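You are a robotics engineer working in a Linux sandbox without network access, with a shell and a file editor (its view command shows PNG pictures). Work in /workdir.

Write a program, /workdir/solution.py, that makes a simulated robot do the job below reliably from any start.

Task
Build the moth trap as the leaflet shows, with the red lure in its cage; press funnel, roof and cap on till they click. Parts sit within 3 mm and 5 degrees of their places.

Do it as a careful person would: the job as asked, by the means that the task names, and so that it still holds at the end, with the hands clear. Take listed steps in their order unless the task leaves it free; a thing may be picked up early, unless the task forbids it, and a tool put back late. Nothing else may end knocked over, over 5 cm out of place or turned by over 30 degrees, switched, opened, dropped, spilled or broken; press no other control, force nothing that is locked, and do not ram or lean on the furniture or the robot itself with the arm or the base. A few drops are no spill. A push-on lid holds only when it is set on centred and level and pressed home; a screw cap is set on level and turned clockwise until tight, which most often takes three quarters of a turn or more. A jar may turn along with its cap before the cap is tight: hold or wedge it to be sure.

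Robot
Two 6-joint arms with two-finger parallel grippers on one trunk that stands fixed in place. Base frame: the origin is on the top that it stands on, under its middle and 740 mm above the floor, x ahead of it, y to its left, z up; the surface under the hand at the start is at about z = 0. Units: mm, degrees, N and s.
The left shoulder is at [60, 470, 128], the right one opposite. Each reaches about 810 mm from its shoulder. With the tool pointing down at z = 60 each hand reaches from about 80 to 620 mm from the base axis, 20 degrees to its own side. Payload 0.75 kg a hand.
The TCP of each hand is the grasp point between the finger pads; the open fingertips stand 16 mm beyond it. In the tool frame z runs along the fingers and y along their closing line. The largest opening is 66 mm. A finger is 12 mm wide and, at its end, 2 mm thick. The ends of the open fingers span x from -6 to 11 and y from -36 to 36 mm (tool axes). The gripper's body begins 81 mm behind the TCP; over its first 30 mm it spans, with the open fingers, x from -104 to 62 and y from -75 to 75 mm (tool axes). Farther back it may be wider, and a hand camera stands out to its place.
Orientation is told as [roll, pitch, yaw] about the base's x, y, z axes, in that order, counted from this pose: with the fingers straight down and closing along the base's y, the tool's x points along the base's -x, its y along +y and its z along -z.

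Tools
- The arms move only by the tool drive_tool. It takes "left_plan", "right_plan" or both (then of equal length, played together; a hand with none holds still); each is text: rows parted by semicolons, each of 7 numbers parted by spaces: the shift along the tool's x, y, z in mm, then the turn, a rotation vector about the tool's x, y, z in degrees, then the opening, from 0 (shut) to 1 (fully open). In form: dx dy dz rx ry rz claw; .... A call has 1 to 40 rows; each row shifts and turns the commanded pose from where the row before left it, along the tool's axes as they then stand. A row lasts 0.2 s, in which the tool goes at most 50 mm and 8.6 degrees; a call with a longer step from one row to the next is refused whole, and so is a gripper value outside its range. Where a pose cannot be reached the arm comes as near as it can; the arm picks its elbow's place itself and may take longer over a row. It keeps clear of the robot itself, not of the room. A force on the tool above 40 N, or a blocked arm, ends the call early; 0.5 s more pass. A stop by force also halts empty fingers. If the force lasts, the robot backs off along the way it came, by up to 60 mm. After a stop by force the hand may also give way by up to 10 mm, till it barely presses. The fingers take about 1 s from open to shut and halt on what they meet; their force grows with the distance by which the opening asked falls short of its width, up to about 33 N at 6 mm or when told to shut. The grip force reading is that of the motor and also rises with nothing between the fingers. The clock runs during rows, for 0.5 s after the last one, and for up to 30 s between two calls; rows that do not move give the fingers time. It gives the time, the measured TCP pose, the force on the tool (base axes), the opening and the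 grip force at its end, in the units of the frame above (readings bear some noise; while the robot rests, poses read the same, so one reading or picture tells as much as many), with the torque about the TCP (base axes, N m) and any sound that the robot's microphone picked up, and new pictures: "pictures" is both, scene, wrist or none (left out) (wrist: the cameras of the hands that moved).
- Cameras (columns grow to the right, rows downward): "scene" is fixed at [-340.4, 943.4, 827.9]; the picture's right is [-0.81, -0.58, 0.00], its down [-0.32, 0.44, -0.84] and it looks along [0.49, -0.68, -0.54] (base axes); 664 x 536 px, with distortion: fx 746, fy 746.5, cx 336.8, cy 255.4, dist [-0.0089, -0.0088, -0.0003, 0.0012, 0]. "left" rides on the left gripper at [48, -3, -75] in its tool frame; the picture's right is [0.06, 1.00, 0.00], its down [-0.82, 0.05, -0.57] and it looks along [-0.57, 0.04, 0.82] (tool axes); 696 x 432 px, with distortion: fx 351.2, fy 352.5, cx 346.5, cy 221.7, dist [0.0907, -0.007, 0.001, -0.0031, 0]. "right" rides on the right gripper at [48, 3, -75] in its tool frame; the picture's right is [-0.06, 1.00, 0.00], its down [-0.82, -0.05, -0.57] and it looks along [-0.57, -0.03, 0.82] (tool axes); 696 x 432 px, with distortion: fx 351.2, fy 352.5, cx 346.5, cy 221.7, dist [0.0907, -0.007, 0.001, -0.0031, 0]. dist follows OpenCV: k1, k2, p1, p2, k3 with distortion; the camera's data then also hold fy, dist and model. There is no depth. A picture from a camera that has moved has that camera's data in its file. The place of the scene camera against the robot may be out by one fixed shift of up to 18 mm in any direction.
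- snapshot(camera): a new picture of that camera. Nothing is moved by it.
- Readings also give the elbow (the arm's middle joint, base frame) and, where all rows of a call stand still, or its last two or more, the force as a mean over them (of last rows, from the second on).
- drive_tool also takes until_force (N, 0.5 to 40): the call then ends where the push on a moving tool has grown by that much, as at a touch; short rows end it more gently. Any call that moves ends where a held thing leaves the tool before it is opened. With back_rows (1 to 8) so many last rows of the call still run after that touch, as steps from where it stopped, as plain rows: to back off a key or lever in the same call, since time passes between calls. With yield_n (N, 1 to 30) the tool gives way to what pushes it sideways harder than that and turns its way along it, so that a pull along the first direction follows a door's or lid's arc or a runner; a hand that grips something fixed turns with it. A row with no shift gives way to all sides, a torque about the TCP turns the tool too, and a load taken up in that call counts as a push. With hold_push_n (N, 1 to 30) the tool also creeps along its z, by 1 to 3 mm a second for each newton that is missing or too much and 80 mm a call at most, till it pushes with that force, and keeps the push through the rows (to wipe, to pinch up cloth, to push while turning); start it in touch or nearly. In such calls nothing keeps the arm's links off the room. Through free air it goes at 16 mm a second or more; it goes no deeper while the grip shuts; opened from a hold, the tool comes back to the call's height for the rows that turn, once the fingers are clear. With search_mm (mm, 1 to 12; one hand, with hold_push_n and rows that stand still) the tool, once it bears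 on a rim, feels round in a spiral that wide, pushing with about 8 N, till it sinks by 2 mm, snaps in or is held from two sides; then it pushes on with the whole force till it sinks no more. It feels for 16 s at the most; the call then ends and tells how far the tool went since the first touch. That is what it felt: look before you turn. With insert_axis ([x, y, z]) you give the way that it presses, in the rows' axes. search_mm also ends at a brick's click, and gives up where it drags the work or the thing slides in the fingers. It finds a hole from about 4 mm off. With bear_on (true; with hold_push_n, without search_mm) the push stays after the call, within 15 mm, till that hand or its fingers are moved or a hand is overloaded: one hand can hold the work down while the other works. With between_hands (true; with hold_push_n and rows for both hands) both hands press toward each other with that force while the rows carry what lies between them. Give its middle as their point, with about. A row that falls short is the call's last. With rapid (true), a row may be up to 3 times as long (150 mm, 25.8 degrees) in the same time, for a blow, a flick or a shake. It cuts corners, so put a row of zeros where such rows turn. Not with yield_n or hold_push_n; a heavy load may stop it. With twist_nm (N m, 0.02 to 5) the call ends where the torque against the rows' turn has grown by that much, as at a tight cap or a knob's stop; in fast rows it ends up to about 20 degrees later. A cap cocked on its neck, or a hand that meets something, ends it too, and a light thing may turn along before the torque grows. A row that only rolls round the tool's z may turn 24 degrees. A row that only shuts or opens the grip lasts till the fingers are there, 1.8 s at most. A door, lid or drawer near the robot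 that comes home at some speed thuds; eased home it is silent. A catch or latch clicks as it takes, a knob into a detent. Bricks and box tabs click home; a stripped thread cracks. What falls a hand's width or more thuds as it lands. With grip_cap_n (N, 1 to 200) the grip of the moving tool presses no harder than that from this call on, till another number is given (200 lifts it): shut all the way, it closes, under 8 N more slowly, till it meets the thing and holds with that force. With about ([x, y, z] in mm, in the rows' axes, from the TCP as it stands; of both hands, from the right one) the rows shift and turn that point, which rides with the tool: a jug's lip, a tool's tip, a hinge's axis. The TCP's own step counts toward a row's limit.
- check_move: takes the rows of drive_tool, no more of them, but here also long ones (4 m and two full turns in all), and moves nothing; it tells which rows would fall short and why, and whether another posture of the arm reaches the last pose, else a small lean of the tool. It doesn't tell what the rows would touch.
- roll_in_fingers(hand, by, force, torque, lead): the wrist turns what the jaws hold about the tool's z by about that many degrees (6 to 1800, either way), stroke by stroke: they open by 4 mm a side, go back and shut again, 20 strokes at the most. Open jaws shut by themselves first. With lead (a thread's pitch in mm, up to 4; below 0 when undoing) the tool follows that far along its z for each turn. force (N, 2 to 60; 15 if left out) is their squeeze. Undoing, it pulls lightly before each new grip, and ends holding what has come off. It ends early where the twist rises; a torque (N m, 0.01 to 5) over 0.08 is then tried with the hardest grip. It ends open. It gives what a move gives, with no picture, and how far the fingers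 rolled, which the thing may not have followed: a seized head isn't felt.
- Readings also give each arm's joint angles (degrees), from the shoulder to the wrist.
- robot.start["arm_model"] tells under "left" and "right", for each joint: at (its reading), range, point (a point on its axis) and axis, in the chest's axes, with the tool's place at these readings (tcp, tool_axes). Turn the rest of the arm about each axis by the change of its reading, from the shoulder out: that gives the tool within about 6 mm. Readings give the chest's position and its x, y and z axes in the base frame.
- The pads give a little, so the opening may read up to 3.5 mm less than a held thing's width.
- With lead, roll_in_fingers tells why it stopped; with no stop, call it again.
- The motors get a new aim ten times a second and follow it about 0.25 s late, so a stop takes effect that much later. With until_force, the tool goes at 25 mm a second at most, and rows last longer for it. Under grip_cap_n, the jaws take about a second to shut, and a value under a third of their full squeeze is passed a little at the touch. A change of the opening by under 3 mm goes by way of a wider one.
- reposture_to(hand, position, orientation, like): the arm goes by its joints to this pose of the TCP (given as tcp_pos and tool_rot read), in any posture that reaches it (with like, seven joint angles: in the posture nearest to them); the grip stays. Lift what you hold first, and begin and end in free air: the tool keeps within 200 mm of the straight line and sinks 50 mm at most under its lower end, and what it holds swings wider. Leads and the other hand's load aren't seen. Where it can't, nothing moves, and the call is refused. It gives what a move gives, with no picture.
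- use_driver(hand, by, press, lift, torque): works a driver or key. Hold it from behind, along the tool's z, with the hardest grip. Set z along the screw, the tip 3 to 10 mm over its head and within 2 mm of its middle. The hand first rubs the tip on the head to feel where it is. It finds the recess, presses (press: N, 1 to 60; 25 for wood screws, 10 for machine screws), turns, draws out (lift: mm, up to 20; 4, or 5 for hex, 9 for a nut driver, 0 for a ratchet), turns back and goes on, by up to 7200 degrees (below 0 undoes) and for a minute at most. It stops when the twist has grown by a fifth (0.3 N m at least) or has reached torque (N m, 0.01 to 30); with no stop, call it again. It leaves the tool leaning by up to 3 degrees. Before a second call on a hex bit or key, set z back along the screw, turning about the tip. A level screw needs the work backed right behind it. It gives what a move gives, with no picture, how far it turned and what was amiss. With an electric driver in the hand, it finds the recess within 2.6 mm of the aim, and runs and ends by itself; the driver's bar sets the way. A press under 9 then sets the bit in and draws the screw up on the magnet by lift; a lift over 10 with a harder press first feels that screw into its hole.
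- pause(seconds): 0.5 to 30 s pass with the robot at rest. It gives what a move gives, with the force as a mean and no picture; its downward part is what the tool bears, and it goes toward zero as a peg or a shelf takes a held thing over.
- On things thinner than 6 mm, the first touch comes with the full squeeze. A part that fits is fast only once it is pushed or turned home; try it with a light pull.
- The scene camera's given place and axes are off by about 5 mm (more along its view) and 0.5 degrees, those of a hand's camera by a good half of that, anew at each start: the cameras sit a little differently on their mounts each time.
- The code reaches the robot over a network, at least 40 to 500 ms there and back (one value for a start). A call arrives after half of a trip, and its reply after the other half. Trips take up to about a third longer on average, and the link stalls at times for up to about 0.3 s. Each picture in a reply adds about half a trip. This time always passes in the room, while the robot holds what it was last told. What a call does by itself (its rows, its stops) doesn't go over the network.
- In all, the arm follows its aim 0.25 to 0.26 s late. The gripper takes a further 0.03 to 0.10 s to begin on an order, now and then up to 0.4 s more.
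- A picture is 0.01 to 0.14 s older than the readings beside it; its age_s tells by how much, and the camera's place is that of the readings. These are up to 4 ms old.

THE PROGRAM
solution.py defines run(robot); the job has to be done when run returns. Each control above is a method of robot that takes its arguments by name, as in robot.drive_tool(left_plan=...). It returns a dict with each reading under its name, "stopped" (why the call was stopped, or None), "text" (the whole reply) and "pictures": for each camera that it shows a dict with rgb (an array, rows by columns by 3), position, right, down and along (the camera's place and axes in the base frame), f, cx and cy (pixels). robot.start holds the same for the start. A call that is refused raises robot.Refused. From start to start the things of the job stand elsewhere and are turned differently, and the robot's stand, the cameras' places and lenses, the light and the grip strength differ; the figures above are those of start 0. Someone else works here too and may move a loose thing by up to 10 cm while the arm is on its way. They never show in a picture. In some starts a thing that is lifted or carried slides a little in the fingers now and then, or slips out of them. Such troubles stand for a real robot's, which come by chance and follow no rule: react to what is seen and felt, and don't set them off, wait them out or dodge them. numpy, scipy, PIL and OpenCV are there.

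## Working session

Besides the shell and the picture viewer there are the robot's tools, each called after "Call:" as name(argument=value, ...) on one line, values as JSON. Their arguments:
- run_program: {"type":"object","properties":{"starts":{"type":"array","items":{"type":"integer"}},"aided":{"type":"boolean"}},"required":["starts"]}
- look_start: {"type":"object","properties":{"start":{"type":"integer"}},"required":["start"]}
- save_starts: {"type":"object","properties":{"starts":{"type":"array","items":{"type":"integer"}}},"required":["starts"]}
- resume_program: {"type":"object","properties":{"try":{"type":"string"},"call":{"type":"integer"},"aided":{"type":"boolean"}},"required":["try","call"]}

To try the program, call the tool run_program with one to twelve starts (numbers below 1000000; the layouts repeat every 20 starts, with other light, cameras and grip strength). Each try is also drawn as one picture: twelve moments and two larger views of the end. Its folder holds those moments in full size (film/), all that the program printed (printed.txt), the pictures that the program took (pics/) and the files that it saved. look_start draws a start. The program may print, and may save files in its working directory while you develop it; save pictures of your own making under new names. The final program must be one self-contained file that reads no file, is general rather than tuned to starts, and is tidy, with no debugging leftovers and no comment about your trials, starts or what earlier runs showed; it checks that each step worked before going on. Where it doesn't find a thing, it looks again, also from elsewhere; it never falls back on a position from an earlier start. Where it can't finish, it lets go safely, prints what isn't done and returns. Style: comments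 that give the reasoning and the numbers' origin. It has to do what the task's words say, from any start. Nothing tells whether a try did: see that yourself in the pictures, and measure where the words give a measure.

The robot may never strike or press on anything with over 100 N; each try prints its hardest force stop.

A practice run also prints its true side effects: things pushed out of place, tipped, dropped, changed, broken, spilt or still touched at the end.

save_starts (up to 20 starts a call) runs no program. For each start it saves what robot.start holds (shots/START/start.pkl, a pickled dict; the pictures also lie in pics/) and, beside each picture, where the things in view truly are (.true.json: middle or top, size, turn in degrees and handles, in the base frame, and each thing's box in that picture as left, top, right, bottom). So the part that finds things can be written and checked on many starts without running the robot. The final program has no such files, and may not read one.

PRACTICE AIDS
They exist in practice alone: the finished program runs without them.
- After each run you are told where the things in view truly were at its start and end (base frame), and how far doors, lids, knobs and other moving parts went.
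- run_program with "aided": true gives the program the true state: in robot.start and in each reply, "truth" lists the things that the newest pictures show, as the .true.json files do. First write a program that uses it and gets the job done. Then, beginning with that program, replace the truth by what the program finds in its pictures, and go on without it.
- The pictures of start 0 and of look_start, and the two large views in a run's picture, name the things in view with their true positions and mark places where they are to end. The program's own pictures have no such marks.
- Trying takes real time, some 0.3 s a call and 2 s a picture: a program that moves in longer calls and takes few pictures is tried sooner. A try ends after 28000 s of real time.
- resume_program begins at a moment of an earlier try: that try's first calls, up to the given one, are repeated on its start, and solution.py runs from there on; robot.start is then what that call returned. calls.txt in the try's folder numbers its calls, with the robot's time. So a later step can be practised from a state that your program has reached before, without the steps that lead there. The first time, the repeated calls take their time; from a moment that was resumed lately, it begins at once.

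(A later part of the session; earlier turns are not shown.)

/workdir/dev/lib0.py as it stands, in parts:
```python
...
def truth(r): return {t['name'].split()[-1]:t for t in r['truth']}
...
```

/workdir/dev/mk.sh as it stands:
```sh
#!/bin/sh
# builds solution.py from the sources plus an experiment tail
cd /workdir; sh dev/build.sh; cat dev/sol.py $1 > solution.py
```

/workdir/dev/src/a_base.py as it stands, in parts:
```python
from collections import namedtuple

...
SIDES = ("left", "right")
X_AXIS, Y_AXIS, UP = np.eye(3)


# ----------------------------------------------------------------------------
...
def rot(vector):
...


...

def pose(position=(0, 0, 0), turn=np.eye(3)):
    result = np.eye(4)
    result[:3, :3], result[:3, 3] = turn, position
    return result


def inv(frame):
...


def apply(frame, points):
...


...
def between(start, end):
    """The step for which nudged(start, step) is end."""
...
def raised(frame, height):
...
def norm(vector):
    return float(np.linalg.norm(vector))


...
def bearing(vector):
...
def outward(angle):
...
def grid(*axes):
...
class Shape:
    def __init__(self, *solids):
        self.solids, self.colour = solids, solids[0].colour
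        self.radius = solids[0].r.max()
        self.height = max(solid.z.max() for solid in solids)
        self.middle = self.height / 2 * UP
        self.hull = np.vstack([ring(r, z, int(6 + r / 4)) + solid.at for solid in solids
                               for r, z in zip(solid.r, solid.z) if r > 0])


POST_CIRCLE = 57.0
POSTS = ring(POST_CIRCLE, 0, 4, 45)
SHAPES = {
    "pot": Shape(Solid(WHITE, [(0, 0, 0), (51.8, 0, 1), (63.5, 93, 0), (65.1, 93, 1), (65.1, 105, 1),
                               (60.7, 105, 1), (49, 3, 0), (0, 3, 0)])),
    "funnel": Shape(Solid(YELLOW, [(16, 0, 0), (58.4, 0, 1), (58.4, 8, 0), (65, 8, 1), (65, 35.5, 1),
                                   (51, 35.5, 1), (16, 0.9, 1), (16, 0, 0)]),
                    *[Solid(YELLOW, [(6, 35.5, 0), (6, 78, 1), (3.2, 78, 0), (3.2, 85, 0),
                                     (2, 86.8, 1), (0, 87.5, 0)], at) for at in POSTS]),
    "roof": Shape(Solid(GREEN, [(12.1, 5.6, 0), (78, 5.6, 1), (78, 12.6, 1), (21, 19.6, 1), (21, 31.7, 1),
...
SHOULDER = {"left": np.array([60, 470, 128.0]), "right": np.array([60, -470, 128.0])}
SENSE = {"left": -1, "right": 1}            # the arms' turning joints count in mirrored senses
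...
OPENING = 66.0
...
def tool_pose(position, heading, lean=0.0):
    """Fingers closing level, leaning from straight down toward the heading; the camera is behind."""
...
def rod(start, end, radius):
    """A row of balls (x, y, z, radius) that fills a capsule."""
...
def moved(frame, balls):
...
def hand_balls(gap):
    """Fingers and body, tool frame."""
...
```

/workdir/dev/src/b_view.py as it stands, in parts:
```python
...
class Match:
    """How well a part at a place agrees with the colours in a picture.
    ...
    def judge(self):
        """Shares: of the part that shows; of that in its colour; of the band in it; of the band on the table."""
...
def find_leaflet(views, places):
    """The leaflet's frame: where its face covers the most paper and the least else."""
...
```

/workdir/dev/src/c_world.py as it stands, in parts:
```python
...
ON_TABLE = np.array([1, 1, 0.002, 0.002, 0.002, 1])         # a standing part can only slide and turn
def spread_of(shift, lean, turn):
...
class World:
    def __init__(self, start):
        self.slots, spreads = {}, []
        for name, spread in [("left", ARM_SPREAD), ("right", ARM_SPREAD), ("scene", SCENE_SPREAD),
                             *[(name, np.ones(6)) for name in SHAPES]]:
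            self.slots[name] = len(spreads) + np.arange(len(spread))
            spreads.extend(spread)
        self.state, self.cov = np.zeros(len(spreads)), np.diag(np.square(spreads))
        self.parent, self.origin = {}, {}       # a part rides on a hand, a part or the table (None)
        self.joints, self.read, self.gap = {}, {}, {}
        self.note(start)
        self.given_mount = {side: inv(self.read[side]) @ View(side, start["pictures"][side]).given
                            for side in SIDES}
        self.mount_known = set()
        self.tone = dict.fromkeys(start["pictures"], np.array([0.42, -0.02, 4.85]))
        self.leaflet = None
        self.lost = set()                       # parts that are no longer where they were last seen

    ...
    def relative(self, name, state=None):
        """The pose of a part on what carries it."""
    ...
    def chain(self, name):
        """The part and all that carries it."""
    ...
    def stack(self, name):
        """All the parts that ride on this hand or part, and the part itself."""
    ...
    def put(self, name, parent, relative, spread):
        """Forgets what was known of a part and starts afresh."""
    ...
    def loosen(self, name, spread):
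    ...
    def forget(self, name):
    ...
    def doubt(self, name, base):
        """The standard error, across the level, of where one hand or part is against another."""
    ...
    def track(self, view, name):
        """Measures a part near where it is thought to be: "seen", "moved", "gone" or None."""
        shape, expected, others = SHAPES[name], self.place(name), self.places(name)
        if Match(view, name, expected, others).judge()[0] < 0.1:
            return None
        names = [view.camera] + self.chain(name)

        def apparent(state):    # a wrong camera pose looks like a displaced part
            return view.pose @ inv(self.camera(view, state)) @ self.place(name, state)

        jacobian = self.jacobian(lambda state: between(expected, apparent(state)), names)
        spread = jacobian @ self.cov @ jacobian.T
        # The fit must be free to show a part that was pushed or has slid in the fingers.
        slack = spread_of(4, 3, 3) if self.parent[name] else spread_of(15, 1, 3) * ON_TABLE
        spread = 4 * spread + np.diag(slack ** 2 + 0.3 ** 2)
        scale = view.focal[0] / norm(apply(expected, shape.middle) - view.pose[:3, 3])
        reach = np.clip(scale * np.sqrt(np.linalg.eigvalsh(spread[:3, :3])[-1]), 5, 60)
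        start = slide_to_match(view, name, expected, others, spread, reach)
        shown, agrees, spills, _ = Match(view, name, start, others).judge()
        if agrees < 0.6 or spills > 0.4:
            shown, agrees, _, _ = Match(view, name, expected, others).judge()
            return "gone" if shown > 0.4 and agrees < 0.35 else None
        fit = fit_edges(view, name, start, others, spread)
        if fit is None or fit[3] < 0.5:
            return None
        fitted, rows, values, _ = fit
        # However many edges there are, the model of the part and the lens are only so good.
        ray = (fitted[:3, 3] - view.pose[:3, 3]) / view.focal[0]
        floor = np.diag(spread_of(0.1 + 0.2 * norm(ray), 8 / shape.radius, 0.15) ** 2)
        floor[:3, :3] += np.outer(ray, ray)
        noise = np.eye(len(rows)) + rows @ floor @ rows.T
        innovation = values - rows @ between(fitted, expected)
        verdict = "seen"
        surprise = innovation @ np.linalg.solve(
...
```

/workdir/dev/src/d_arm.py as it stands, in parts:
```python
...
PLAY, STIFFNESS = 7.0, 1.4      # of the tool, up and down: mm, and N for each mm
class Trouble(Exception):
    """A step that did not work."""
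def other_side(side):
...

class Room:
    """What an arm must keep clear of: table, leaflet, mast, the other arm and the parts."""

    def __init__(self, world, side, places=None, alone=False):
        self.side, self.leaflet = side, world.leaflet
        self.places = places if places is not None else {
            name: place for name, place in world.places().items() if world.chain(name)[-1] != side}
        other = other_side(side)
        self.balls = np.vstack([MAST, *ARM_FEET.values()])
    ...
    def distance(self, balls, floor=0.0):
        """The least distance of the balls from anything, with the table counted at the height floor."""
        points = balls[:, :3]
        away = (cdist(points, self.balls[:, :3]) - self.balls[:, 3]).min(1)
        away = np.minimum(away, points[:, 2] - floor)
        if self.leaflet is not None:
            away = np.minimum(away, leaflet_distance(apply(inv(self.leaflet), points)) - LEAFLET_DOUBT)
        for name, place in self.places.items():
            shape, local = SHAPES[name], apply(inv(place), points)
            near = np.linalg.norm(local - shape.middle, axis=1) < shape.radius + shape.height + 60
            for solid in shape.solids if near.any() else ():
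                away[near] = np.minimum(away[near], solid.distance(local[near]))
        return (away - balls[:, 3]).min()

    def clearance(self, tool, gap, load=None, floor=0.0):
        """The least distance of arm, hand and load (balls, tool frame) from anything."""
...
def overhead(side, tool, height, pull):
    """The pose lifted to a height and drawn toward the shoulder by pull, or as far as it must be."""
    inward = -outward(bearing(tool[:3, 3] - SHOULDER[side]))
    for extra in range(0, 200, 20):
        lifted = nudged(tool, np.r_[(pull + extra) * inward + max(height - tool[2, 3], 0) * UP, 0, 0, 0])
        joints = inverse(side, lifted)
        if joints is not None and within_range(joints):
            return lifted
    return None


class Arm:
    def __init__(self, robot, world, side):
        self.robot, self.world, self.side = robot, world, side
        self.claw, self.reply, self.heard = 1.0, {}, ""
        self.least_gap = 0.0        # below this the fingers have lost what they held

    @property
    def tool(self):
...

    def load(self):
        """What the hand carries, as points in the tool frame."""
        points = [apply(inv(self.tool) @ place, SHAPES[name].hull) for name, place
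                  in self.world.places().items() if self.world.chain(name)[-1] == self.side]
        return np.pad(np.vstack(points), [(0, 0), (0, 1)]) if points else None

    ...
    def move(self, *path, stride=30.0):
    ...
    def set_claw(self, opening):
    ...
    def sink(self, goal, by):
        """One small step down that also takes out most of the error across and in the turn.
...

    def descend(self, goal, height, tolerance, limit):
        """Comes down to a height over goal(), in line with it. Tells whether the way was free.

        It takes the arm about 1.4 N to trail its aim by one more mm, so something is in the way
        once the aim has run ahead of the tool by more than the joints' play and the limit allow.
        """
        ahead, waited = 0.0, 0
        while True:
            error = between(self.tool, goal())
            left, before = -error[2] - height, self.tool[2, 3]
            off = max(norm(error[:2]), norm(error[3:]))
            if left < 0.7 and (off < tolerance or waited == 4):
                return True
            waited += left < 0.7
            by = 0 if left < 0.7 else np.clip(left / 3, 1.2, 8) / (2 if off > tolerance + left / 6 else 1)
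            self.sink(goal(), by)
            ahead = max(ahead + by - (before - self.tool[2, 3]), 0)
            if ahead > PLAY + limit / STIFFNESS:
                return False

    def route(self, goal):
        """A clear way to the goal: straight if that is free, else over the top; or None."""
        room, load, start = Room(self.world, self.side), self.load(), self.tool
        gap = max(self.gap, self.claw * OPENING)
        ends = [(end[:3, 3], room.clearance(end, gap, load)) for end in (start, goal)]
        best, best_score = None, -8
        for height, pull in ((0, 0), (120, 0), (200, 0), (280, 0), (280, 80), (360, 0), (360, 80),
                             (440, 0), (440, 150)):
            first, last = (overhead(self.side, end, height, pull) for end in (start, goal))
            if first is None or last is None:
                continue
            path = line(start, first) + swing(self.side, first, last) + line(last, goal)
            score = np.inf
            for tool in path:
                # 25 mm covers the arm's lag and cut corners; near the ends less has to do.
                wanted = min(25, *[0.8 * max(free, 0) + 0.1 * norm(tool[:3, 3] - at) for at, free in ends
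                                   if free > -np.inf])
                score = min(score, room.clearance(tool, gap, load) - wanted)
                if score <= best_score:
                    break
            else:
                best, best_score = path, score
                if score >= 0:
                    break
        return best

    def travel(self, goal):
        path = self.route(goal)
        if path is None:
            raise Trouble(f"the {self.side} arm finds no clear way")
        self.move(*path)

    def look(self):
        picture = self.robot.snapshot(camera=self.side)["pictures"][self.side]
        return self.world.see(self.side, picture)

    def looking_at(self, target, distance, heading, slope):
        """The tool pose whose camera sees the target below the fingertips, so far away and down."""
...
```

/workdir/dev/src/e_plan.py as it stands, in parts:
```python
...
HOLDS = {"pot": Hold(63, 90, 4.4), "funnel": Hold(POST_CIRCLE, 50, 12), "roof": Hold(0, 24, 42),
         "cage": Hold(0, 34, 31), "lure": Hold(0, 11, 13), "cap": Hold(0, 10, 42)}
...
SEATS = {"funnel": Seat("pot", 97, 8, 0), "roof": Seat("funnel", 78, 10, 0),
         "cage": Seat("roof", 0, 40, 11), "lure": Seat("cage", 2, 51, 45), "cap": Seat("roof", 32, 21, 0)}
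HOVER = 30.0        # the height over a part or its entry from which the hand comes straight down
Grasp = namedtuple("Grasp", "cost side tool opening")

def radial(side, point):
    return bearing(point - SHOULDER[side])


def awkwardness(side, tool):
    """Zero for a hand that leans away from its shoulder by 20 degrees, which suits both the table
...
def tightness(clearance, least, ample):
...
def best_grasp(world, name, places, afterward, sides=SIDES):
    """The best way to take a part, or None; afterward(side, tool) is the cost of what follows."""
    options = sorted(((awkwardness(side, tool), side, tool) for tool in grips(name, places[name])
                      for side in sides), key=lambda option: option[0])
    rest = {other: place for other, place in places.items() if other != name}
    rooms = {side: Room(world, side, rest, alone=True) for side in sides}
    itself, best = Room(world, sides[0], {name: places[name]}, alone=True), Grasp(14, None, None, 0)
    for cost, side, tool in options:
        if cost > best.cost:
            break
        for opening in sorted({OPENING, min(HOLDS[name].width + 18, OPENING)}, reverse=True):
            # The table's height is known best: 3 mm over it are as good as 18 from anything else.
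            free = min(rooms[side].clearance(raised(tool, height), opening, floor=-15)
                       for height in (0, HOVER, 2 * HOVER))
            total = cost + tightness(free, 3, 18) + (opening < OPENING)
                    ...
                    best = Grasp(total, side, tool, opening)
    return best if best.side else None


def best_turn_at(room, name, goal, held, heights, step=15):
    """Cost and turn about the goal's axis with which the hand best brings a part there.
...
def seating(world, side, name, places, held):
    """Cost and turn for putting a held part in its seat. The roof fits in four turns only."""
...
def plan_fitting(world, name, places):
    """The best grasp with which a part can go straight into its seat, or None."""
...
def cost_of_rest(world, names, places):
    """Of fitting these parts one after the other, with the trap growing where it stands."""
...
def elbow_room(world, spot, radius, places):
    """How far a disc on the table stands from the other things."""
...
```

```bash
cd /workdir && python3 - <<'EOF'
p='dev/src/a_base.py';s=open(p).read()
s=s.replace('''                               for r, z in zip(solid.r, solid.z) if r > 0])
''','''                               for r, z in zip(solid.r, solid.z) if r > 0])

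    def distance(self, balls):
        """Of the nearest ball. Beyond 25 mm the enclosing cylinder stands in for the shape."""
        beyond = np.maximum(np.c_[np.hypot(balls[:, 0], balls[:, 1]) - self.radius,
                                  abs(balls[:, 2] - self.height / 2) - self.height / 2], 0)
        away = np.hypot(*beyond.T) - balls[:, 3]
        near = balls[away < 25]
        if not len(near):
            return away.min()
        return min(25, *[(solid.distance(near[:, :3]) - near[:, 3]).min() for solid in self.solids])
''')
s=s.replace('''def pose(position=(0, 0, 0), turn=np.eye(3)):
    result = np.eye(4)
''','''def pose(position=(0, 0, 0), turn=ORIGIN[:3, :3]):
    result = ORIGIN.copy()
''').replace("X_AXIS, Y_AXIS, UP = np.eye(3)\n","X_AXIS, Y_AXIS, UP = np.eye(3)\nORIGIN = np.eye(4)\n")
s=s.replace("    return float(np.linalg.norm(vector))","    return float(np.sqrt(np.dot(vector, vector)))")
open(p,'w').write(s)

p='dev/src/d_arm.py';s=open(p).read()
s=s.replace('''        for name, place in self.places.items():
            shape, local = SHAPES[name], apply(inv(place), points)
            near = np.linalg.norm(local - shape.middle, axis=1) < shape.radius + shape.height + 60
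            for solid in shape.solids if near.any() else ():
                away[near] = np.minimum(away[near], solid.distance(local[near]))
        return (away - balls[:, 3]).min()
''','''        return min([(away - balls[:, 3]).min()] + [SHAPES[name].distance(moved(inv(place), balls))
                                                   for name, place in self.places.items()])

    def in_sight(self, eye, target, spare):
        """Whether nothing stands between the two, up to spare mm from the target."""
        balls = rod(eye, target + spare * (eye - target) / norm(eye - target), 5)
        return self.distance(balls) > 0 and (cdist(balls[:, :3], self.other[:, :3]) > self.other[:, 3]).all()
''')
s=s.replace('''        self.least_gap = 0.0        # below this the fingers have lost what they held
''','''        self.least_gap = 0.0        # below this the fingers have lost what they held
        self.ahead = 0.0            # how far the aim has run ahead of the tool on the way down
''')
a=s.index("    def descend(");b=s.index("    def route(")
s=s[:a]+'''    def descend(self, goal, height, tolerance=1.0, limit=4.0):
        """Comes down to a height over goal(), in line with it, or till a click.

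        Tells whether the way was free: something is in it once the aim has run ahead of the tool
        by more than the joints' play and a push of limit newtons account for.
        """
        waited = 0
        while "snap" not in self.heard:
            error = between(self.tool, goal())
            left, before = -error[2] - height, self.tool[2, 3]
            off = max(norm(error[:2]), norm(error[3:]))
            if left < 0.7 and (off < tolerance or waited == 4):
                break
            if self.ahead > PLAY + limit / STIFFNESS:
                return False
            waited += left < 0.7
            by = 0 if left < 0.7 else np.clip(left / 3, 1.2, 6) / (2 if off > tolerance + left / 6 else 1)
            self.sink(goal(), by)
            self.ahead = max(self.ahead + by - (before - self.tool[2, 3]), 0)
        return True

    def rise(self, height):
        """Straight up; with no height it only takes the push off."""
        self.move(raised(self.tool, height + max(self.ahead - PLAY / 2, 0)), stride=15)
        self.ahead = 0.0

'''+s[b:]
s=s.replace('''        self.move(*path)
''','''        self.move(*path)
        self.ahead = 0.0
''')
s=s.replace('''    def load(self):
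        """What the hand carries, as points in the tool frame."""
        points = [apply(inv(self.tool) @ place, SHAPES[name].hull) for name, place
                  in self.world.places().items() if self.world.chain(name)[-1] == self.side]
''','''    def load(self):
        """What the hand carries, as points in the tool frame."""
        points = [apply(inv(self.tool) @ self.world.place(name), SHAPES[name].hull)
                  for name in self.world.stack(self.side)]
''')
s+='''
    def viewpoints(self, target, spare, distances, slopes_down, turns):
        """Free poses with a clear view of the target: for each turn off the arm's line, the best."""
        room = Room(self.world, self.side)
        for turn in turns:
            for slope, distance in grid(slopes_down, distances):
                tool = self.looking_at(target, distance, radial(self.side, target) + turn, slope)
                eye = (tool @ self.world.given_mount[self.side])[:3, 3]
                if room.clearance(tool, OPENING) > 22 and room.in_sight(eye, target, spare):
                    yield tool
                    break

    def look_from(self, tool):
        """The verdicts on a picture from there; none if there is no way."""
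        path = self.route(tool)
        if path is None:
            return {}
        self.move(*path)
        return self.look()
'''
s=s.replace("        return self.world.see(self.side, picture)\n","        return self.world.see(self.side, picture).verdicts\n")
s=s.replace('''class Room:''','''def radial(side, point):
    return bearing(point - SHOULDER[side])


class Room:''')
s=s.replace("inward = -outward(bearing(tool[:3, 3] - SHOULDER[side]))","inward = -outward(radial(side, tool[:3, 3]))")
open(p,'w').write(s)

p='dev/src/e_plan.py';s=open(p).read()
s=s.replace('''def radial(side, point):
    return bearing(point - SHOULDER[side])


''','')
s=s.replace('''    itself, best = Room(world, sides[0], {name: places[name]}, alone=True), Grasp(14, None, None, 0)
''','''    best, later = Grasp(14, None, None, 0), {}
''')
a=s.index("        for opening in sorted(");b=s.index("    return best if best.side")
s=s[:a]+'''        # Grasps that differ only by a turn about the part's axis lead on alike, but for the roof.
        held = inv(tool) @ places[name]
        kind = (side, *np.round(held[:3, 2:].ravel(), 1), round(held[1, 0], 2) * (name == "roof"))
        for opening in sorted({OPENING, min(HOLDS[name].width + 18, OPENING)}, reverse=True):
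            total = cost + (opening < OPENING) + later.get(kind, 0)
            free = np.inf
            for height in (0, HOVER, 2 * HOVER):
                if total + tightness(free, 3, 18) < best.cost:
                    # The table's height is known best: 3 mm over it do as well as 18 from the rest.
                    free = min(free, rooms[side].clearance(raised(tool, height), opening, floor=-15))
            total += tightness(free, 3, 18)
            if total < best.cost and SHAPES[name].distance(moved(inv(held), hand_balls(opening))) > 0.5:
                if kind not in later:
                    later[kind] = afterward(side, tool)
                    total += later[kind]
                if total < best.cost:
                    best = Grasp(total, side, tool, opening)
'''+s[b:]
open(p,'w').write(s)

p='dev/src/c_world.py';s=open(p).read()
s=s.replace('''        """Measures a part near where it is thought to be: "seen", "moved", "gone" or None."""
        shape, expected, others = SHAPES[name], self.place(name), self.places(name)
        if Match(view, name, expected, others).judge()[0] < 0.1:
            return None
''','''        """Measures a part near where it is thought to be.

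        It is "seen" there or has "moved"; where its edges can't be measured, its colour tells
        whether it is "there" or "gone". None means that the picture doesn't tell.
        """
        shape, expected, others = SHAPES[name], self.place(name), self.places(name)
        shown, agrees, spills, _ = Match(view, name, expected, others).judge()
        if shown < 0.1:
            return None
        by_colour = ("gone" if shown > 0.4 and agrees < 0.35 else
                     "there" if shown > 0.3 and agrees > 0.85 and spills < 0.15 else None)
''')
s=s.replace('''            shown, agrees, _, _ = Match(view, name, expected, others).judge()
            return "gone" if shown > 0.4 and agrees < 0.35 else None
''','''            return by_colour
''')
s=s.replace('''        if fit is None or fit[3] < 0.5:
            return None
''','''        if fit is None or fit[3] < 0.5:
            return by_colour
''')
open(p,'w').write(s)
EOF
cat > dev/src/f_job.py <<'EOF'


# ----------------------------------------------------------------------------
# The job
# ----------------------------------------------------------------------------

def mirrored(side, position, heading, lean):
    """A tool pose that is given for the left arm, for either."""
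    return tool_pose(np.multiply(position, [1, -SENSE[side], 1]), -SENSE[side] * heading, lean)


def upright_at(spot, like):
    return pose([spot[0], spot[1], 0], rot(bearing(like[:3, 0]) * UP))


MEASURED = ("seen", "moved")


class Job:
    def __init__(self, robot):
        self.robot, self.world = robot, World(robot.start)
        self.arms = {side: Arm(robot, self.world, side) for side in SIDES}
        self.last_known = {}

    # ---- looking ----

    def park(self, *arms):
        """High up on the arm's own side, with its camera on the middle of the table."""
        for arm in arms or self.arms.values():
            rest = mirrored(arm.side, [190, 330, 340], -55, 20)
            if not arm.held and norm(between(arm.tool, rest)) > 25:
                arm.claw = 1.0
                arm.travel(rest)

    def overview(self):
        return self.world.see("scene", self.robot.snapshot(camera="scene")["pictures"]["scene"])

    def survey(self):
        """Looks the table over from above the leaflet's height, which also calibrates the arms."""
        views = [self.world.see(camera, self.robot.start["pictures"][camera]) for camera in ("scene", *SIDES)]
        for arm in self.arms.values():
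            arm.move(overhead(arm.side, arm.tool, 340, 60))
        for side in reversed(SIDES):
            for position, heading, lean in (([300, 200, 340], -50, 15), ([170, 200, 340], -110, 0),
                                            ([200, 200, 340], 10, 25), ([190, 330, 340], -55, 20)):
                self.arms[side].travel(mirrored(side, position, heading, lean))
                views.append(self.world.see(side, self.robot.snapshot(camera=side)["pictures"][side]))
        views.append(self.overview())
        self.world.leaflet = find_leaflet(views[3:], self.world.places())
        for name in SHAPES:
            self.find(name)

    def known(self, name):
        return name in self.world.parent and self.world.chain(name)[-1] not in self.world.lost

    def nearest_free_arms(self, spot):
        return sorted((arm for arm in self.arms.values() if not arm.held),
                      key=lambda arm: norm(spot - SHOULDER[arm.side]))

    def find(self, name):
        """Unless the part's place is known, looks for it: first where it was, then everywhere."""
        if self.known(name):
            return
        near = self.world.place(name)[:3, 3] if name in self.world.parent else self.last_known.get(name, 250 * X_AXIS)
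        self.park()
        self.overview()
        spots = sorted(grid([60, 260, 460], [-330, -110, 110, 330], [0]), key=lambda spot: norm(spot - near))
        for turns, slopes_down in (([0, 30, -30], [70, 55]), ([-50, 50, 0], [50, 80])):
            for spot in [near * [1, 1, 0], *spots]:
                if self.known(name):
                    return
                arm = self.nearest_free_arms(spot)[0]
                self.park(self.arms[other_side(arm.side)])
                for tool in islice(arm.viewpoints(spot, 120, [380, 440, 320], slopes_down, turns), 1):
                    arm.look_from(tool)
        if not self.known(name):
            raise Trouble(f"the {name} is nowhere to be seen")

    def inspect(self, name):
        """Looks at a part from near by till it is seen to stand still."""
        for turn in (0, 35, -35, 70, -70):
            self.find(name)
            target = apply(self.world.place(name), SHAPES[name].middle)
            for arm in self.nearest_free_arms(target):
                tool = next(arm.viewpoints(target, SHAPES[name].radius + SHAPES[name].height / 2,
                                           [240, 300, 360], [60, 75, 45], [turn]), None)
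                if tool is not None:
                    verdict = arm.look_from(tool).get(name)
                    if verdict == "seen" or verdict == "moved" and arm.look().get(name) == "seen":
                        return
                    break
        raise Trouble(f"there is no good view of the {name}")

    # ---- taking and putting down ----

    def take(self, name, plan):
        """Grips a part as plan() advises and lifts it. Returns the arm, or None if there is no plan."""
        world = self.world
        for attempt in range(6):
            self.find(name)
            if attempt:
                self.inspect(name)
            grasp = plan()
            if grasp is None:
                return None
            arm = self.arms[grasp.side]
            self.park(self.arms[other_side(grasp.side)])
            if self.reach_for(arm, name, grasp):
                arm.set_claw(0)
                # The pads give by up to 3.5 mm; the pot's rim is only 4 mm thick.
                width = HOLDS[name].width
                if max(width - 5, 1.5) < arm.gap < width + 4:
                    root = world.chain(name)[-1]
                    world.put(root, arm.side, inv(arm.tool) @ world.place(root), spread_of(1.5, 3, 3))
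                    arm.least_gap = max(width - 6, 1.5)
                    arm.rise(HOVER)
                    arm.look()
                    return arm
                print(f"The fingers missed the {name}.")
                arm.set_claw(grasp.opening)
            arm.rise(max(grasp.tool[2, 3] + 2 * HOVER - arm.tool[2, 3], 0))
            arm.claw = 1.0
        raise Trouble(f"the {name} could not be gripped")

    def reach_for(self, arm, name, grasp):
        """Brings the open fingers round a part, looking on the way whether it is still there."""
        hold = inv(self.world.place(name)) @ grasp.tool

        def goal():
            return self.world.place(name) @ hold

        arm.claw, arm.heard = 1.0, ""
        arm.travel(raised(goal(), 2 * HOVER))
        self.world.loosen(self.world.chain(name)[-1], spread_of(1.5, 1, 1))
        if arm.look().get(name) != "seen" or norm(between(goal(), grasp.tool)) > 10:
            return False
        arm.claw = grasp.opening / OPENING
        for height in (HOVER, 0):
            if not arm.descend(goal, height, tolerance=1 + height / 15):
                return False
            verdict = arm.look().get(name)
            if verdict in ("moved", "gone") or height and verdict is None:
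                return False
        return arm.descend(goal, 0, tolerance=1.5)

    def let_go(self, arm, name, parent, relative, spread):
        """Opens the fingers by 7 mm a side and draws the hand up."""
        held, opening = arm.held, min(HOLDS[name].width + 14, OPENING)
        arm.rise(0)
        self.world.put(held, parent, relative, spread)
        arm.set_claw(opening)
        arm.rise(2 * HOVER)
        arm.set_claw(OPENING)

    def put_down(self, arm, name, spot):
        """Stands what the hand holds by this part on the table."""
        world, root = self.world, arm.held
        self.measure_held(arm, name)
        stand = upright_at(spot, world.place(root))
        room = Room(world, arm.side, alone=True)
        turn = best_turn_at(room, name, stand, world.relative(root), (0, HOVER))[1]
        if turn is None:
            raise Trouble(f"the {name} can't be put down there")
        stand = stand @ pose(turn=rot(turn * UP))

        def goal():
            return stand @ inv(world.relative(root))

        arm.heard = ""
        arm.travel(raised(goal(), HOVER))
        world.loosen(root, spread_of(1.5, 2, 2))
        arm.look()
        arm.descend(goal, -6, tolerance=3, limit=2)     # till the table stops it
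        place = world.place(root)
        self.let_go(arm, name, None, upright_at(place[:3, 3], place), spread_of(4, 1, 4) * ON_TABLE)
        arm.look()

    def measure_held(self, arm, name):
        """How the part hangs in the fingers, seen by the other hand if this one can't tell."""
        if arm.look().get(name) in MEASURED:
            return
        other, target = self.arms[other_side(arm.side)], apply(self.world.place(name), SHAPES[name].middle)
        for tool in islice(other.viewpoints(target, SHAPES[name].radius + 40, [280, 340, 420, 520],
                                            [35, 50], [0, 30, -30]), 2):
            if other.look_from(tool).get(name) in MEASURED:
                break
        self.park(other)

    def free_spots(self, name, places, favourite):
        """Spots on the table with room for the part, the roomiest and nearest to favourite first."""
        radius = SHAPES["roof" if name == "pot" else name].radius
        rated = []
        for spot in grid(np.arange(120, 461, 20), np.arange(-260, 261, 20)):
            room = elbow_room(self.world, spot, radius, places)
            if room > 12:
                rated.append((norm((spot - favourite) * [0.5, 1]) - 2 * min(room, 70), spot))
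        spots = []
        for _, spot in sorted(rated, key=lambda item: item[0]):
            if all(norm(spot - other) > 45 for other in spots):
                spots.append(spot)
        return spots

    def shift(self, name, spot):
        """Carries a part, with all that it is joined to, to a spot. Tells whether there was a way."""
        world, root = self.world, self.world.chain(name)[-1]

        def plan():
            places = world.places()
            rest = {other: place for other, place in places.items() if other not in world.stack(root)}
            return best_grasp(world, name, places, lambda side, tool: best_turn_at(
                Room(world, side, rest, alone=True), name, upright_at(spot, places[root]),
                inv(tool) @ places[root], (0, HOVER))[0])

        arm = self.take(name, plan)
        if arm:
            self.put_down(arm, name, spot)
        return arm is not None

    def choose_site(self, names):
        """Moves the trap to where both arms get at it and at the loose parts, if that is worth it."""
        world = self.world
        places = world.places()
        loose = {name: places[name] for name in names}
        best, best_cost = None, cost_of_rest(world, names, places) - 4
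        for spot in self.free_spots("pot", loose, [270, 0])[:4]:
            if best_cost < 2:
                break
            shift = pose([*(spot - places["pot"][:2, 3]), 0])
            cost = cost_of_rest(world, names, {**{name: shift @ place for name, place in places.items()}, **loose})
            if cost < best_cost:
                best, best_cost = spot, cost
        handle = [name for name in ("pot", "funnel", "roof") if name not in names][-1]
        return best is not None and self.shift(handle, best)

    # ---- fitting ----

    def sight(self, arm, name, fresh):
        """Looks with both hands till it is sure where the held part is against its seat."""
        world, seat, other = self.world, SEATS[name], self.arms[other_side(arm.side)]
        world.loosen(name, spread_of(1.5, 2, 2))
        world.loosen("pot", spread_of(2, 1, 2))
        arm.look()
        if not fresh:
            other.look()
        target = apply(world.place(seat.base), (seat.height + seat.entry + 10) * UP)
        views = other.viewpoints(target, 90, [230, 270, 320, 400], [33, 22, 45], [35, -35, 0, 60, -60, 18, -18])
        for count, tool in enumerate(islice(views, 4)):
            if "pot" in world.lost or world.doubt(name, seat.base) < 0.6 and (count or not fresh):
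                break
            other.look_from(tool)
        print("   doubt", round(world.doubt(name, seat.base), 2), between(ORIGIN, world.relative(name)))  # DEV
        return "pot" not in world.lost and world.doubt(name, seat.base) < 1.5

    def line_up(self, arm, name):
        """Holds the part just over its entry. Returns the seat, on its base, and the hand's goal."""
        world, seat = self.world, SEATS[name]
        for _ in range(5):
            self.find("pot")
            turn = seating(world, arm.side, name, world.places(), world.relative(name))[1]
            if turn is None:
                raise Trouble(f"the {name} can't be brought to its seat as it is held")
            home = pose(seat.height * UP, rot(turn * UP))

            def goal():
                return world.place(seat.base) @ home @ inv(world.relative(name))

            self.park(self.arms[other_side(arm.side)])
            arm.travel(raised(goal(), seat.entry + HOVER))
            for fresh, height in ((True, seat.entry + 7), (False, seat.entry + 3)):
                before = goal()
                if not (self.sight(arm, name, fresh) and norm(between(before, goal())) < (15 if fresh else 4)
                        and arm.descend(goal, height, tolerance=0.7)):
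                    break
            else:
                return home, goal
            arm.rise(max(goal()[2, 3] + seat.entry + HOVER - arm.tool[2, 3], 0))
        raise Trouble(f"the {name} could not be lined up with its seat")

    def insert(self, arm, name):
        """Lowers the held part into its seat, presses it till it clicks if it is to, and lets go."""
        world, seat = self.world, SEATS[name]
        for _ in range(4):
            arm.heard = ""
            home, goal = self.line_up(arm, name)
            free = arm.descend(goal, seat.release or 3, limit=4)
            height = arm.tool[2, 3] - goal()[2, 3]
            print("   down", free, round(height, 1), round(arm.ahead, 1), arm.push, arm.heard)  # DEV
            # A part that has missed its opening stands at least 8 mm too high.
            if not seat.release and height < 5.5:
                arm.descend(goal, -8, tolerance=3, limit=22)
                print("   pressed", round(arm.tool[2, 3] - goal()[2, 3], 1), round(arm.ahead, 1), arm.push, arm.heard)  # DEV
            if "snap" in arm.heard or seat.release and (free or height < seat.entry - 5):
                self.let_go(arm, name, seat.base, home, spread_of(2, 2, 2))
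                world.loosen("pot", spread_of(2, 1, 2))
                return home
            print(f"The {name} did not go in; trying again.")
            arm.rise(seat.entry + HOVER - height)
        raise Trouble(f"the {name} does not go into its seat")

    def fit(self, name):
        world = self.world
        self.find("pot")
        arm = self.take(name, lambda: plan_fitting(world, name, world.places()))
        if arm is None:
            raise Trouble(f"there is no way to take the {name}")
        home = self.insert(arm, name)
        arm.look()
        self.arms[other_side(arm.side)].look()
        print("   seated", between(home, world.relative(name)))  # DEV
        world.put(name, SEATS[name].base, home, spread_of(0.2, 0.1, 0.2))

    def recover(self):
        for arm in self.arms.values():
            if arm.held and arm.gap < arm.least_gap:
                self.last_known[arm.held] = arm.tool[:3, 3]
                self.world.forget(arm.held)
                arm.set_claw(OPENING)
                arm.rise(HOVER)
                arm.look()  # DEV

    def build(self):
        self.survey()
        self.choose_site(list(SEATS))
        for name in SEATS:
            for _ in range(4):
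                try:
                    print("STEP", name)  # DEV
                    self.fit(name)
                    break
                except Trouble as trouble:
                    print("Trouble:", trouble)
                    self.recover()
            else:
                break
        self.park()


def run(robot):
    Job(robot).build()
EOF
sed -i 's/^from collections import namedtuple$/from collections import namedtuple\nfrom itertools import islice/' dev/src/a_base.py
cat > dev/xdev.py <<'EOF'


import sys; sys.path.insert(0,'/workdir/dev')
from rec import Rec
_run=run
def run(robot):
    import time
    robot=Rec(robot,globals())
    try: _run(robot)
    finally: robot.finish()
EOF
cat > dev/rec.py <<'EOF'
# dev-only recorder: dumps the world before every picture; the log goes to log.txt
import pickle,cv2,numpy as np,os,time,builtins
np.set_printoptions(precision=1,suppress=True,linewidth=200)
class Rec:
    def __init__(s,robot,mod):
        s._r=robot;s.start=robot.start;s.Refused=robot.Refused;s.truth={};s.n=0;s.k=0;s.t=0;s.t0=time.time();s.mod=mod
        s._t(robot.start);os.makedirs('w',exist_ok=True);s.f=open('log.txt','w');s.short=[];s.w=None
        def pr(*a,**k):
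            builtins.print(*a,**k,file=s.f,flush=True);t=' '.join(map(str,a))
            if not t.startswith((' ','STEP')): s.short.append(f'[c{s.n}] {t}')
        mod['print']=s.pr=pr
        W=mod['World'];W._see=W.see
        def see(w,camera,pic,*a,**k):
            s.w=w;p=dict(pic);p['rgb']=cv2.imencode('.png',pic['rgb'])[1]
            before=pickle.dumps(w.__dict__)
            v=W._see(w,camera,pic,*a,**k)
            pickle.dump(dict(before=before,camera=camera,pic=p,truth=s.truth,args=(a,k),call=s.n),open(f'w/{s.k:03d}.pkl','wb'))
            out=[]
            for n,vd in v.verdicts.items():
                if vd is None: continue
                e=''
                if n in s.truth and n in w.parent and s.fresh:
                    e='(%.0f,%.0f,%.0f)'%tuple(mod['apply'](w.place(n),mod['SHAPES'][n].middle)-s.truth[n]['centre'])
                out.append(f'{n}:{vd[0]}{e}')
            pr(f'  #{s.k} c{s.n} t{s.t:.0f} {camera}',*out);s.k+=1
            return v
        W.see=see
    def _t(s,r):
        s.fresh=bool(r.get('truth'));s.t=r.get('time_s',s.t)
        if s.fresh: s.truth={t['name'].split()[-1]:t for t in r['truth']}
    def __getattr__(s,name):
        f=getattr(s._r,name)
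        def call(*a,**k):
            r=f(*a,**k);s.n+=1;s._t(r)
            if r.get('stopped') or r.get('heard'):
                sd=[x for x in('left','right') if x+'_plan' in k][:1] or ['left']
                s.pr(f"{'  ' if r.get('heard')=='snap' and not r.get('stopped') else ''}! c{s.n} t{s.t:.0f}",r.get('stopped'),r.get('heard'),sd[0],r.get(sd[0]+'_tcp_pos'),r.get(sd[0]+'_finger_gap'))
            return r
        return call
    def finish(s):
        if s.w is not None and s.w.leaflet is not None: s.pr('  leaflet',s.mod['apply'](s.w.leaflet,[96.5,0,0]),s.mod['bearing'](s.w.leaflet[:3,0])-90)
        s.pr(f'  end: {s.k} pictures, {time.time()-s.t0:.0f} s real, {time.process_time():.0f} s cpu')
        for t in s.short[:14]: builtins.print(t[:200])
EOF
sh dev/mk.sh dev/xdev.py; export OMP_NUM_THREADS=1; python3 dev/t14.py "[0,1,5]"
```

```text
0 [210.  71.] pot l0.0 funnel l0.2 roof r2.0 cage l0.4 lure l2.6 cap l5.2 3.0s
1 [518.  -6.] pot r0.8 funnel l2.7 roof r4.4 cage r5.1 lure l5.1 cap r5.0 2.9s
5 [194. 127.] pot r0.0 funnel l0.1 roof r3.2 cage l0.3 lure NONE cap r3.4 3.3s
```

Call:
run_program(starts=[1,2], aided=true)

```text
start 1: the program crashed; ended at 216 s after 123 calls; force stops 0; side effects: none; picture: runs/011_start1/film.png
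truly, at the start (base frame, mm): trap pot middle [518.0, -6.0, 53.0], turned -81.0 degrees; lure cage middle [225.0, 157.0, 27.0], turned -89.0 degrees; moth lure middle [323.0, 185.0, 11.0], turned -119.0 degrees; trap funnel middle [272.0, 343.0, 44.0], turned -162.0 degrees; trap roof middle [306.0, -197.0, 20.0], turned 4.0 degrees; trap cap middle [389.0, 133.0, 13.0], turned -95.0 degrees; trap leaflet middle [617.0, 421.0, 133.0], turned -90.0 degrees
truly, at the end (base frame, mm): trap pot middle [551.0, 36.0, 53.0], turned -79.0 degrees; moth lure middle [323.0, 185.0, 11.0], turned -119.0 degrees; trap funnel middle [272.0, 343.0, 44.0], turned -162.0 degrees; trap roof middle [306.0, -197.0, 20.0], turned 4.0 degrees; trap cap middle [389.0, 133.0, 13.0], turned -95.0 degrees; trap leaflet middle [617.0, 421.0, 133.0], turned -90.0 degrees
Traceback (most recent call last):
  File "solution.py", line 1671, in run
    try: _run(robot)
         ~~~~^^^^^^^
  File "solution.py", line 1662, in run
    Job(robot).build()
    ~~~~~~~~~~~~~~~~^^
  File "solution.py", line 1646, in build
    self.choose_site(list(SEATS))
    ~~~~~~~~~~~~~~~~^^^^^^^^^^^^^
  File "solution.py", line 1556, in choose_site
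    return best is not None and self.shift(handle, best)
                                ~~~~~~~~~~^^^^^^^^^^^^^^
  File "solution.py", line 1537, in shift
    arm = self.take(name, plan)
  File "solution.py", line 1446, in take
    raise Trouble(f"the {name} could not be gripped")
<run_path>.Trouble: the pot could not be gripped

start 2: the program ran to its end; ended at 983 s after 609 calls; force stops 0; side effects: trap lure is still touched; picture: runs/011_start2/film.png
truly, at the start (base frame, mm): trap pot middle [421.0, 93.0, 53.0], turned 33.0 degrees; lure cage middle [413.0, -72.0, 27.0], turned -41.0 degrees; moth lure middle [296.0, 67.0, 11.0], turned 29.0 degrees; trap funnel middle [327.0, 374.0, 44.0], turned 115.0 degrees; trap roof middle [199.0, -170.0, 20.0], turned -24.0 degrees; trap cap middle [232.0, 114.0, 13.0], turned 112.0 degrees; trap leaflet middle [633.0, 366.0, 133.0], turned -92.0 degrees
truly, at the end (base frame, mm): trap pot middle [164.0, -5.0, 53.0], turned 19.0 degrees; lure cage middle [164.0, -5.0, 202.0], turned -3.0 degrees; moth lure middle [167.0, -1.0, 272.0], turned 103.0 degrees; trap funnel middle [164.0, -5.0, 141.0], turned 50.0 degrees; trap roof middle [164.0, -5.0, 195.0], turned -40.0 degrees; trap cap middle [232.0, 114.0, 13.0], turned 112.0 degrees
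[c187] ! c187 t322 stopped in row 4 (right hand): the held thing left the tool; the commanded pose is now the measured one None right [195.4, -176.4, 60.4] 0.0
[c187] Trouble: the roof slipped out of the fingers
[c350] The cage did not go in; trying again.
[c455] The lure did not go in; trying again.
[c483] The lure did not go in; trying again.
[c536] The lure did not go in; trying again.
[c607] The lure did not go in; trying again.
[c608] Trouble: the lure does not go into its seat
[c608] Trouble: the right arm finds no clear way
[c608] Trouble: the right arm finds no clear way
[c608] Trouble: the right arm finds no clear way
```

```bash
cd /workdir; wc -l dev/src/*.py dev/*.py dev/*.sh; cat dev/build.sh dev/mk.sh dev/xdev.py dev/rec.py
```

```text
   287 dev/src/a_base.py
   378 dev/src/b_view.py
   268 dev/src/c_world.py
   255 dev/src/d_arm.py
   135 dev/src/e_plan.py
   339 dev/src/f_job.py
    47 dev/ba.py
    11 dev/crop.py
    51 dev/dims.py
    60 dev/fing.py
   159 dev/geo.py
    70 dev/lib0.py
    16 dev/mont.py
    43 dev/rec.py
    18 dev/sheet.py
    19 dev/show.py
  1662 dev/sol.py
     9 dev/t1.py
    11 dev/t10.py
    10 dev/t11.py
     9 dev/t12.py
    20 dev/t13.py
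    19 dev/t14.py
    19 dev/t2.py
     7 dev/t3.py
    34 dev/t4.py
    19 dev/t5.py
    18 dev/t6.py
    13 dev/t7.py
     8 dev/t8.py
     6 dev/t9.py
    18 dev/viz.py
    30 dev/x1.py
    82 dev/x2.py
   118 dev/x3.py
    38 dev/x3t.py
    10 dev/xdev.py
    80 dev/xlib.py
    20 dev/zoom.py
     2 dev/build.sh
     3 dev/mk.sh
  4421 total
#!/bin/sh
cd /workdir; cat dev/src/*.py > dev/sol.py
#!/bin/sh
# builds solution.py from the sources plus an experiment tail
cd /workdir; sh dev/build.sh; cat dev/sol.py $1 > solution.py


import sys; sys.path.insert(0,'/workdir/dev')
from rec import Rec
_run=run
def run(robot):
    import time
    robot=Rec(robot,globals())
    try: _run(robot)
    finally: robot.finish()
# dev-only recorder: dumps the world before every picture; the log goes to log.txt
import pickle,cv2,numpy as np,os,time,builtins
np.set_printoptions(precision=1,suppress=True,linewidth=200)
class Rec:
    def __init__(s,robot,mod):
        s._r=robot;s.start=robot.start;s.Refused=robot.Refused;s.truth={};s.n=0;s.k=0;s.t=0;s.t0=time.time();s.mod=mod
        s._t(robot.start);os.makedirs('w',exist_ok=True);s.f=open('log.txt','w');s.short=[];s.w=None
        def pr(*a,**k):
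            builtins.print(*a,**k,file=s.f,flush=True);t=' '.join(map(str,a))
            if not t.startswith((' ','STEP')): s.short.append(f'[c{s.n}] {t}')
        mod['print']=s.pr=pr
        W=mod['World'];W._see=W.see
        def see(w,camera,pic,*a,**k):
            s.w=w;p=dict(pic);p['rgb']=cv2.imencode('.png',pic['rgb'])[1]
            before=pickle.dumps(w.__dict__)
            v=W._see(w,camera,pic,*a,**k)
            pickle.dump(dict(before=before,camera=camera,pic=p,truth=s.truth,args=(a,k),call=s.n),open(f'w/{s.k:03d}.pkl','wb'))
            out=[]
            for n,vd in v.verdicts.items():
                if vd is None: continue
                e=''
                if n in s.truth and n in w.parent and s.fresh:
                    e='(%.0f,%.0f,%.0f)'%tuple(mod['apply'](w.place(n),mod['SHAPES'][n].middle)-s.truth[n]['centre'])
                out.append(f'{n}:{vd[0]}{e}')
            pr(f'  #{s.k} c{s.n} t{s.t:.0f} {camera}',*out);s.k+=1
            return v
        W.see=see
    def _t(s,r):
        s.fresh=bool(r.get('truth'));s.t=r.get('time_s',s.t)
        if s.fresh: s.truth={t['name'].split()[-1]:t for t in r['truth']}
    def __getattr__(s,name):
        f=getattr(s._r,name)
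        def call(*a,**k):
            r=f(*a,**k);s.n+=1;s._t(r)
            if r.get('stopped') or r.get('heard'):
                sd=[x for x in('left','right') if x+'_plan' in k][:1] or ['left']
                s.pr(f"{'  ' if r.get('heard')=='snap' and not r.get('stopped') else ''}! c{s.n} t{s.t:.0f}",r.get('stopped'),r.get('heard'),sd[0],r.get(sd[0]+'_tcp_pos'),r.get(sd[0]+'_finger_gap'))
            return r
        return call
    def finish(s):
        if s.w is not None and s.w.leaflet is not None: s.pr('  leaflet',s.mod['apply'](s.w.leaflet,[96.5,0,0]),s.mod['bearing'](s.w.leaflet[:3,0])-90)
        s.pr(f'  end: {s.k} pictures, {time.time()-s.t0:.0f} s real, {time.process_time():.0f} s cpu')
        for t in s.short[:14]: builtins.print(t[:200])
```

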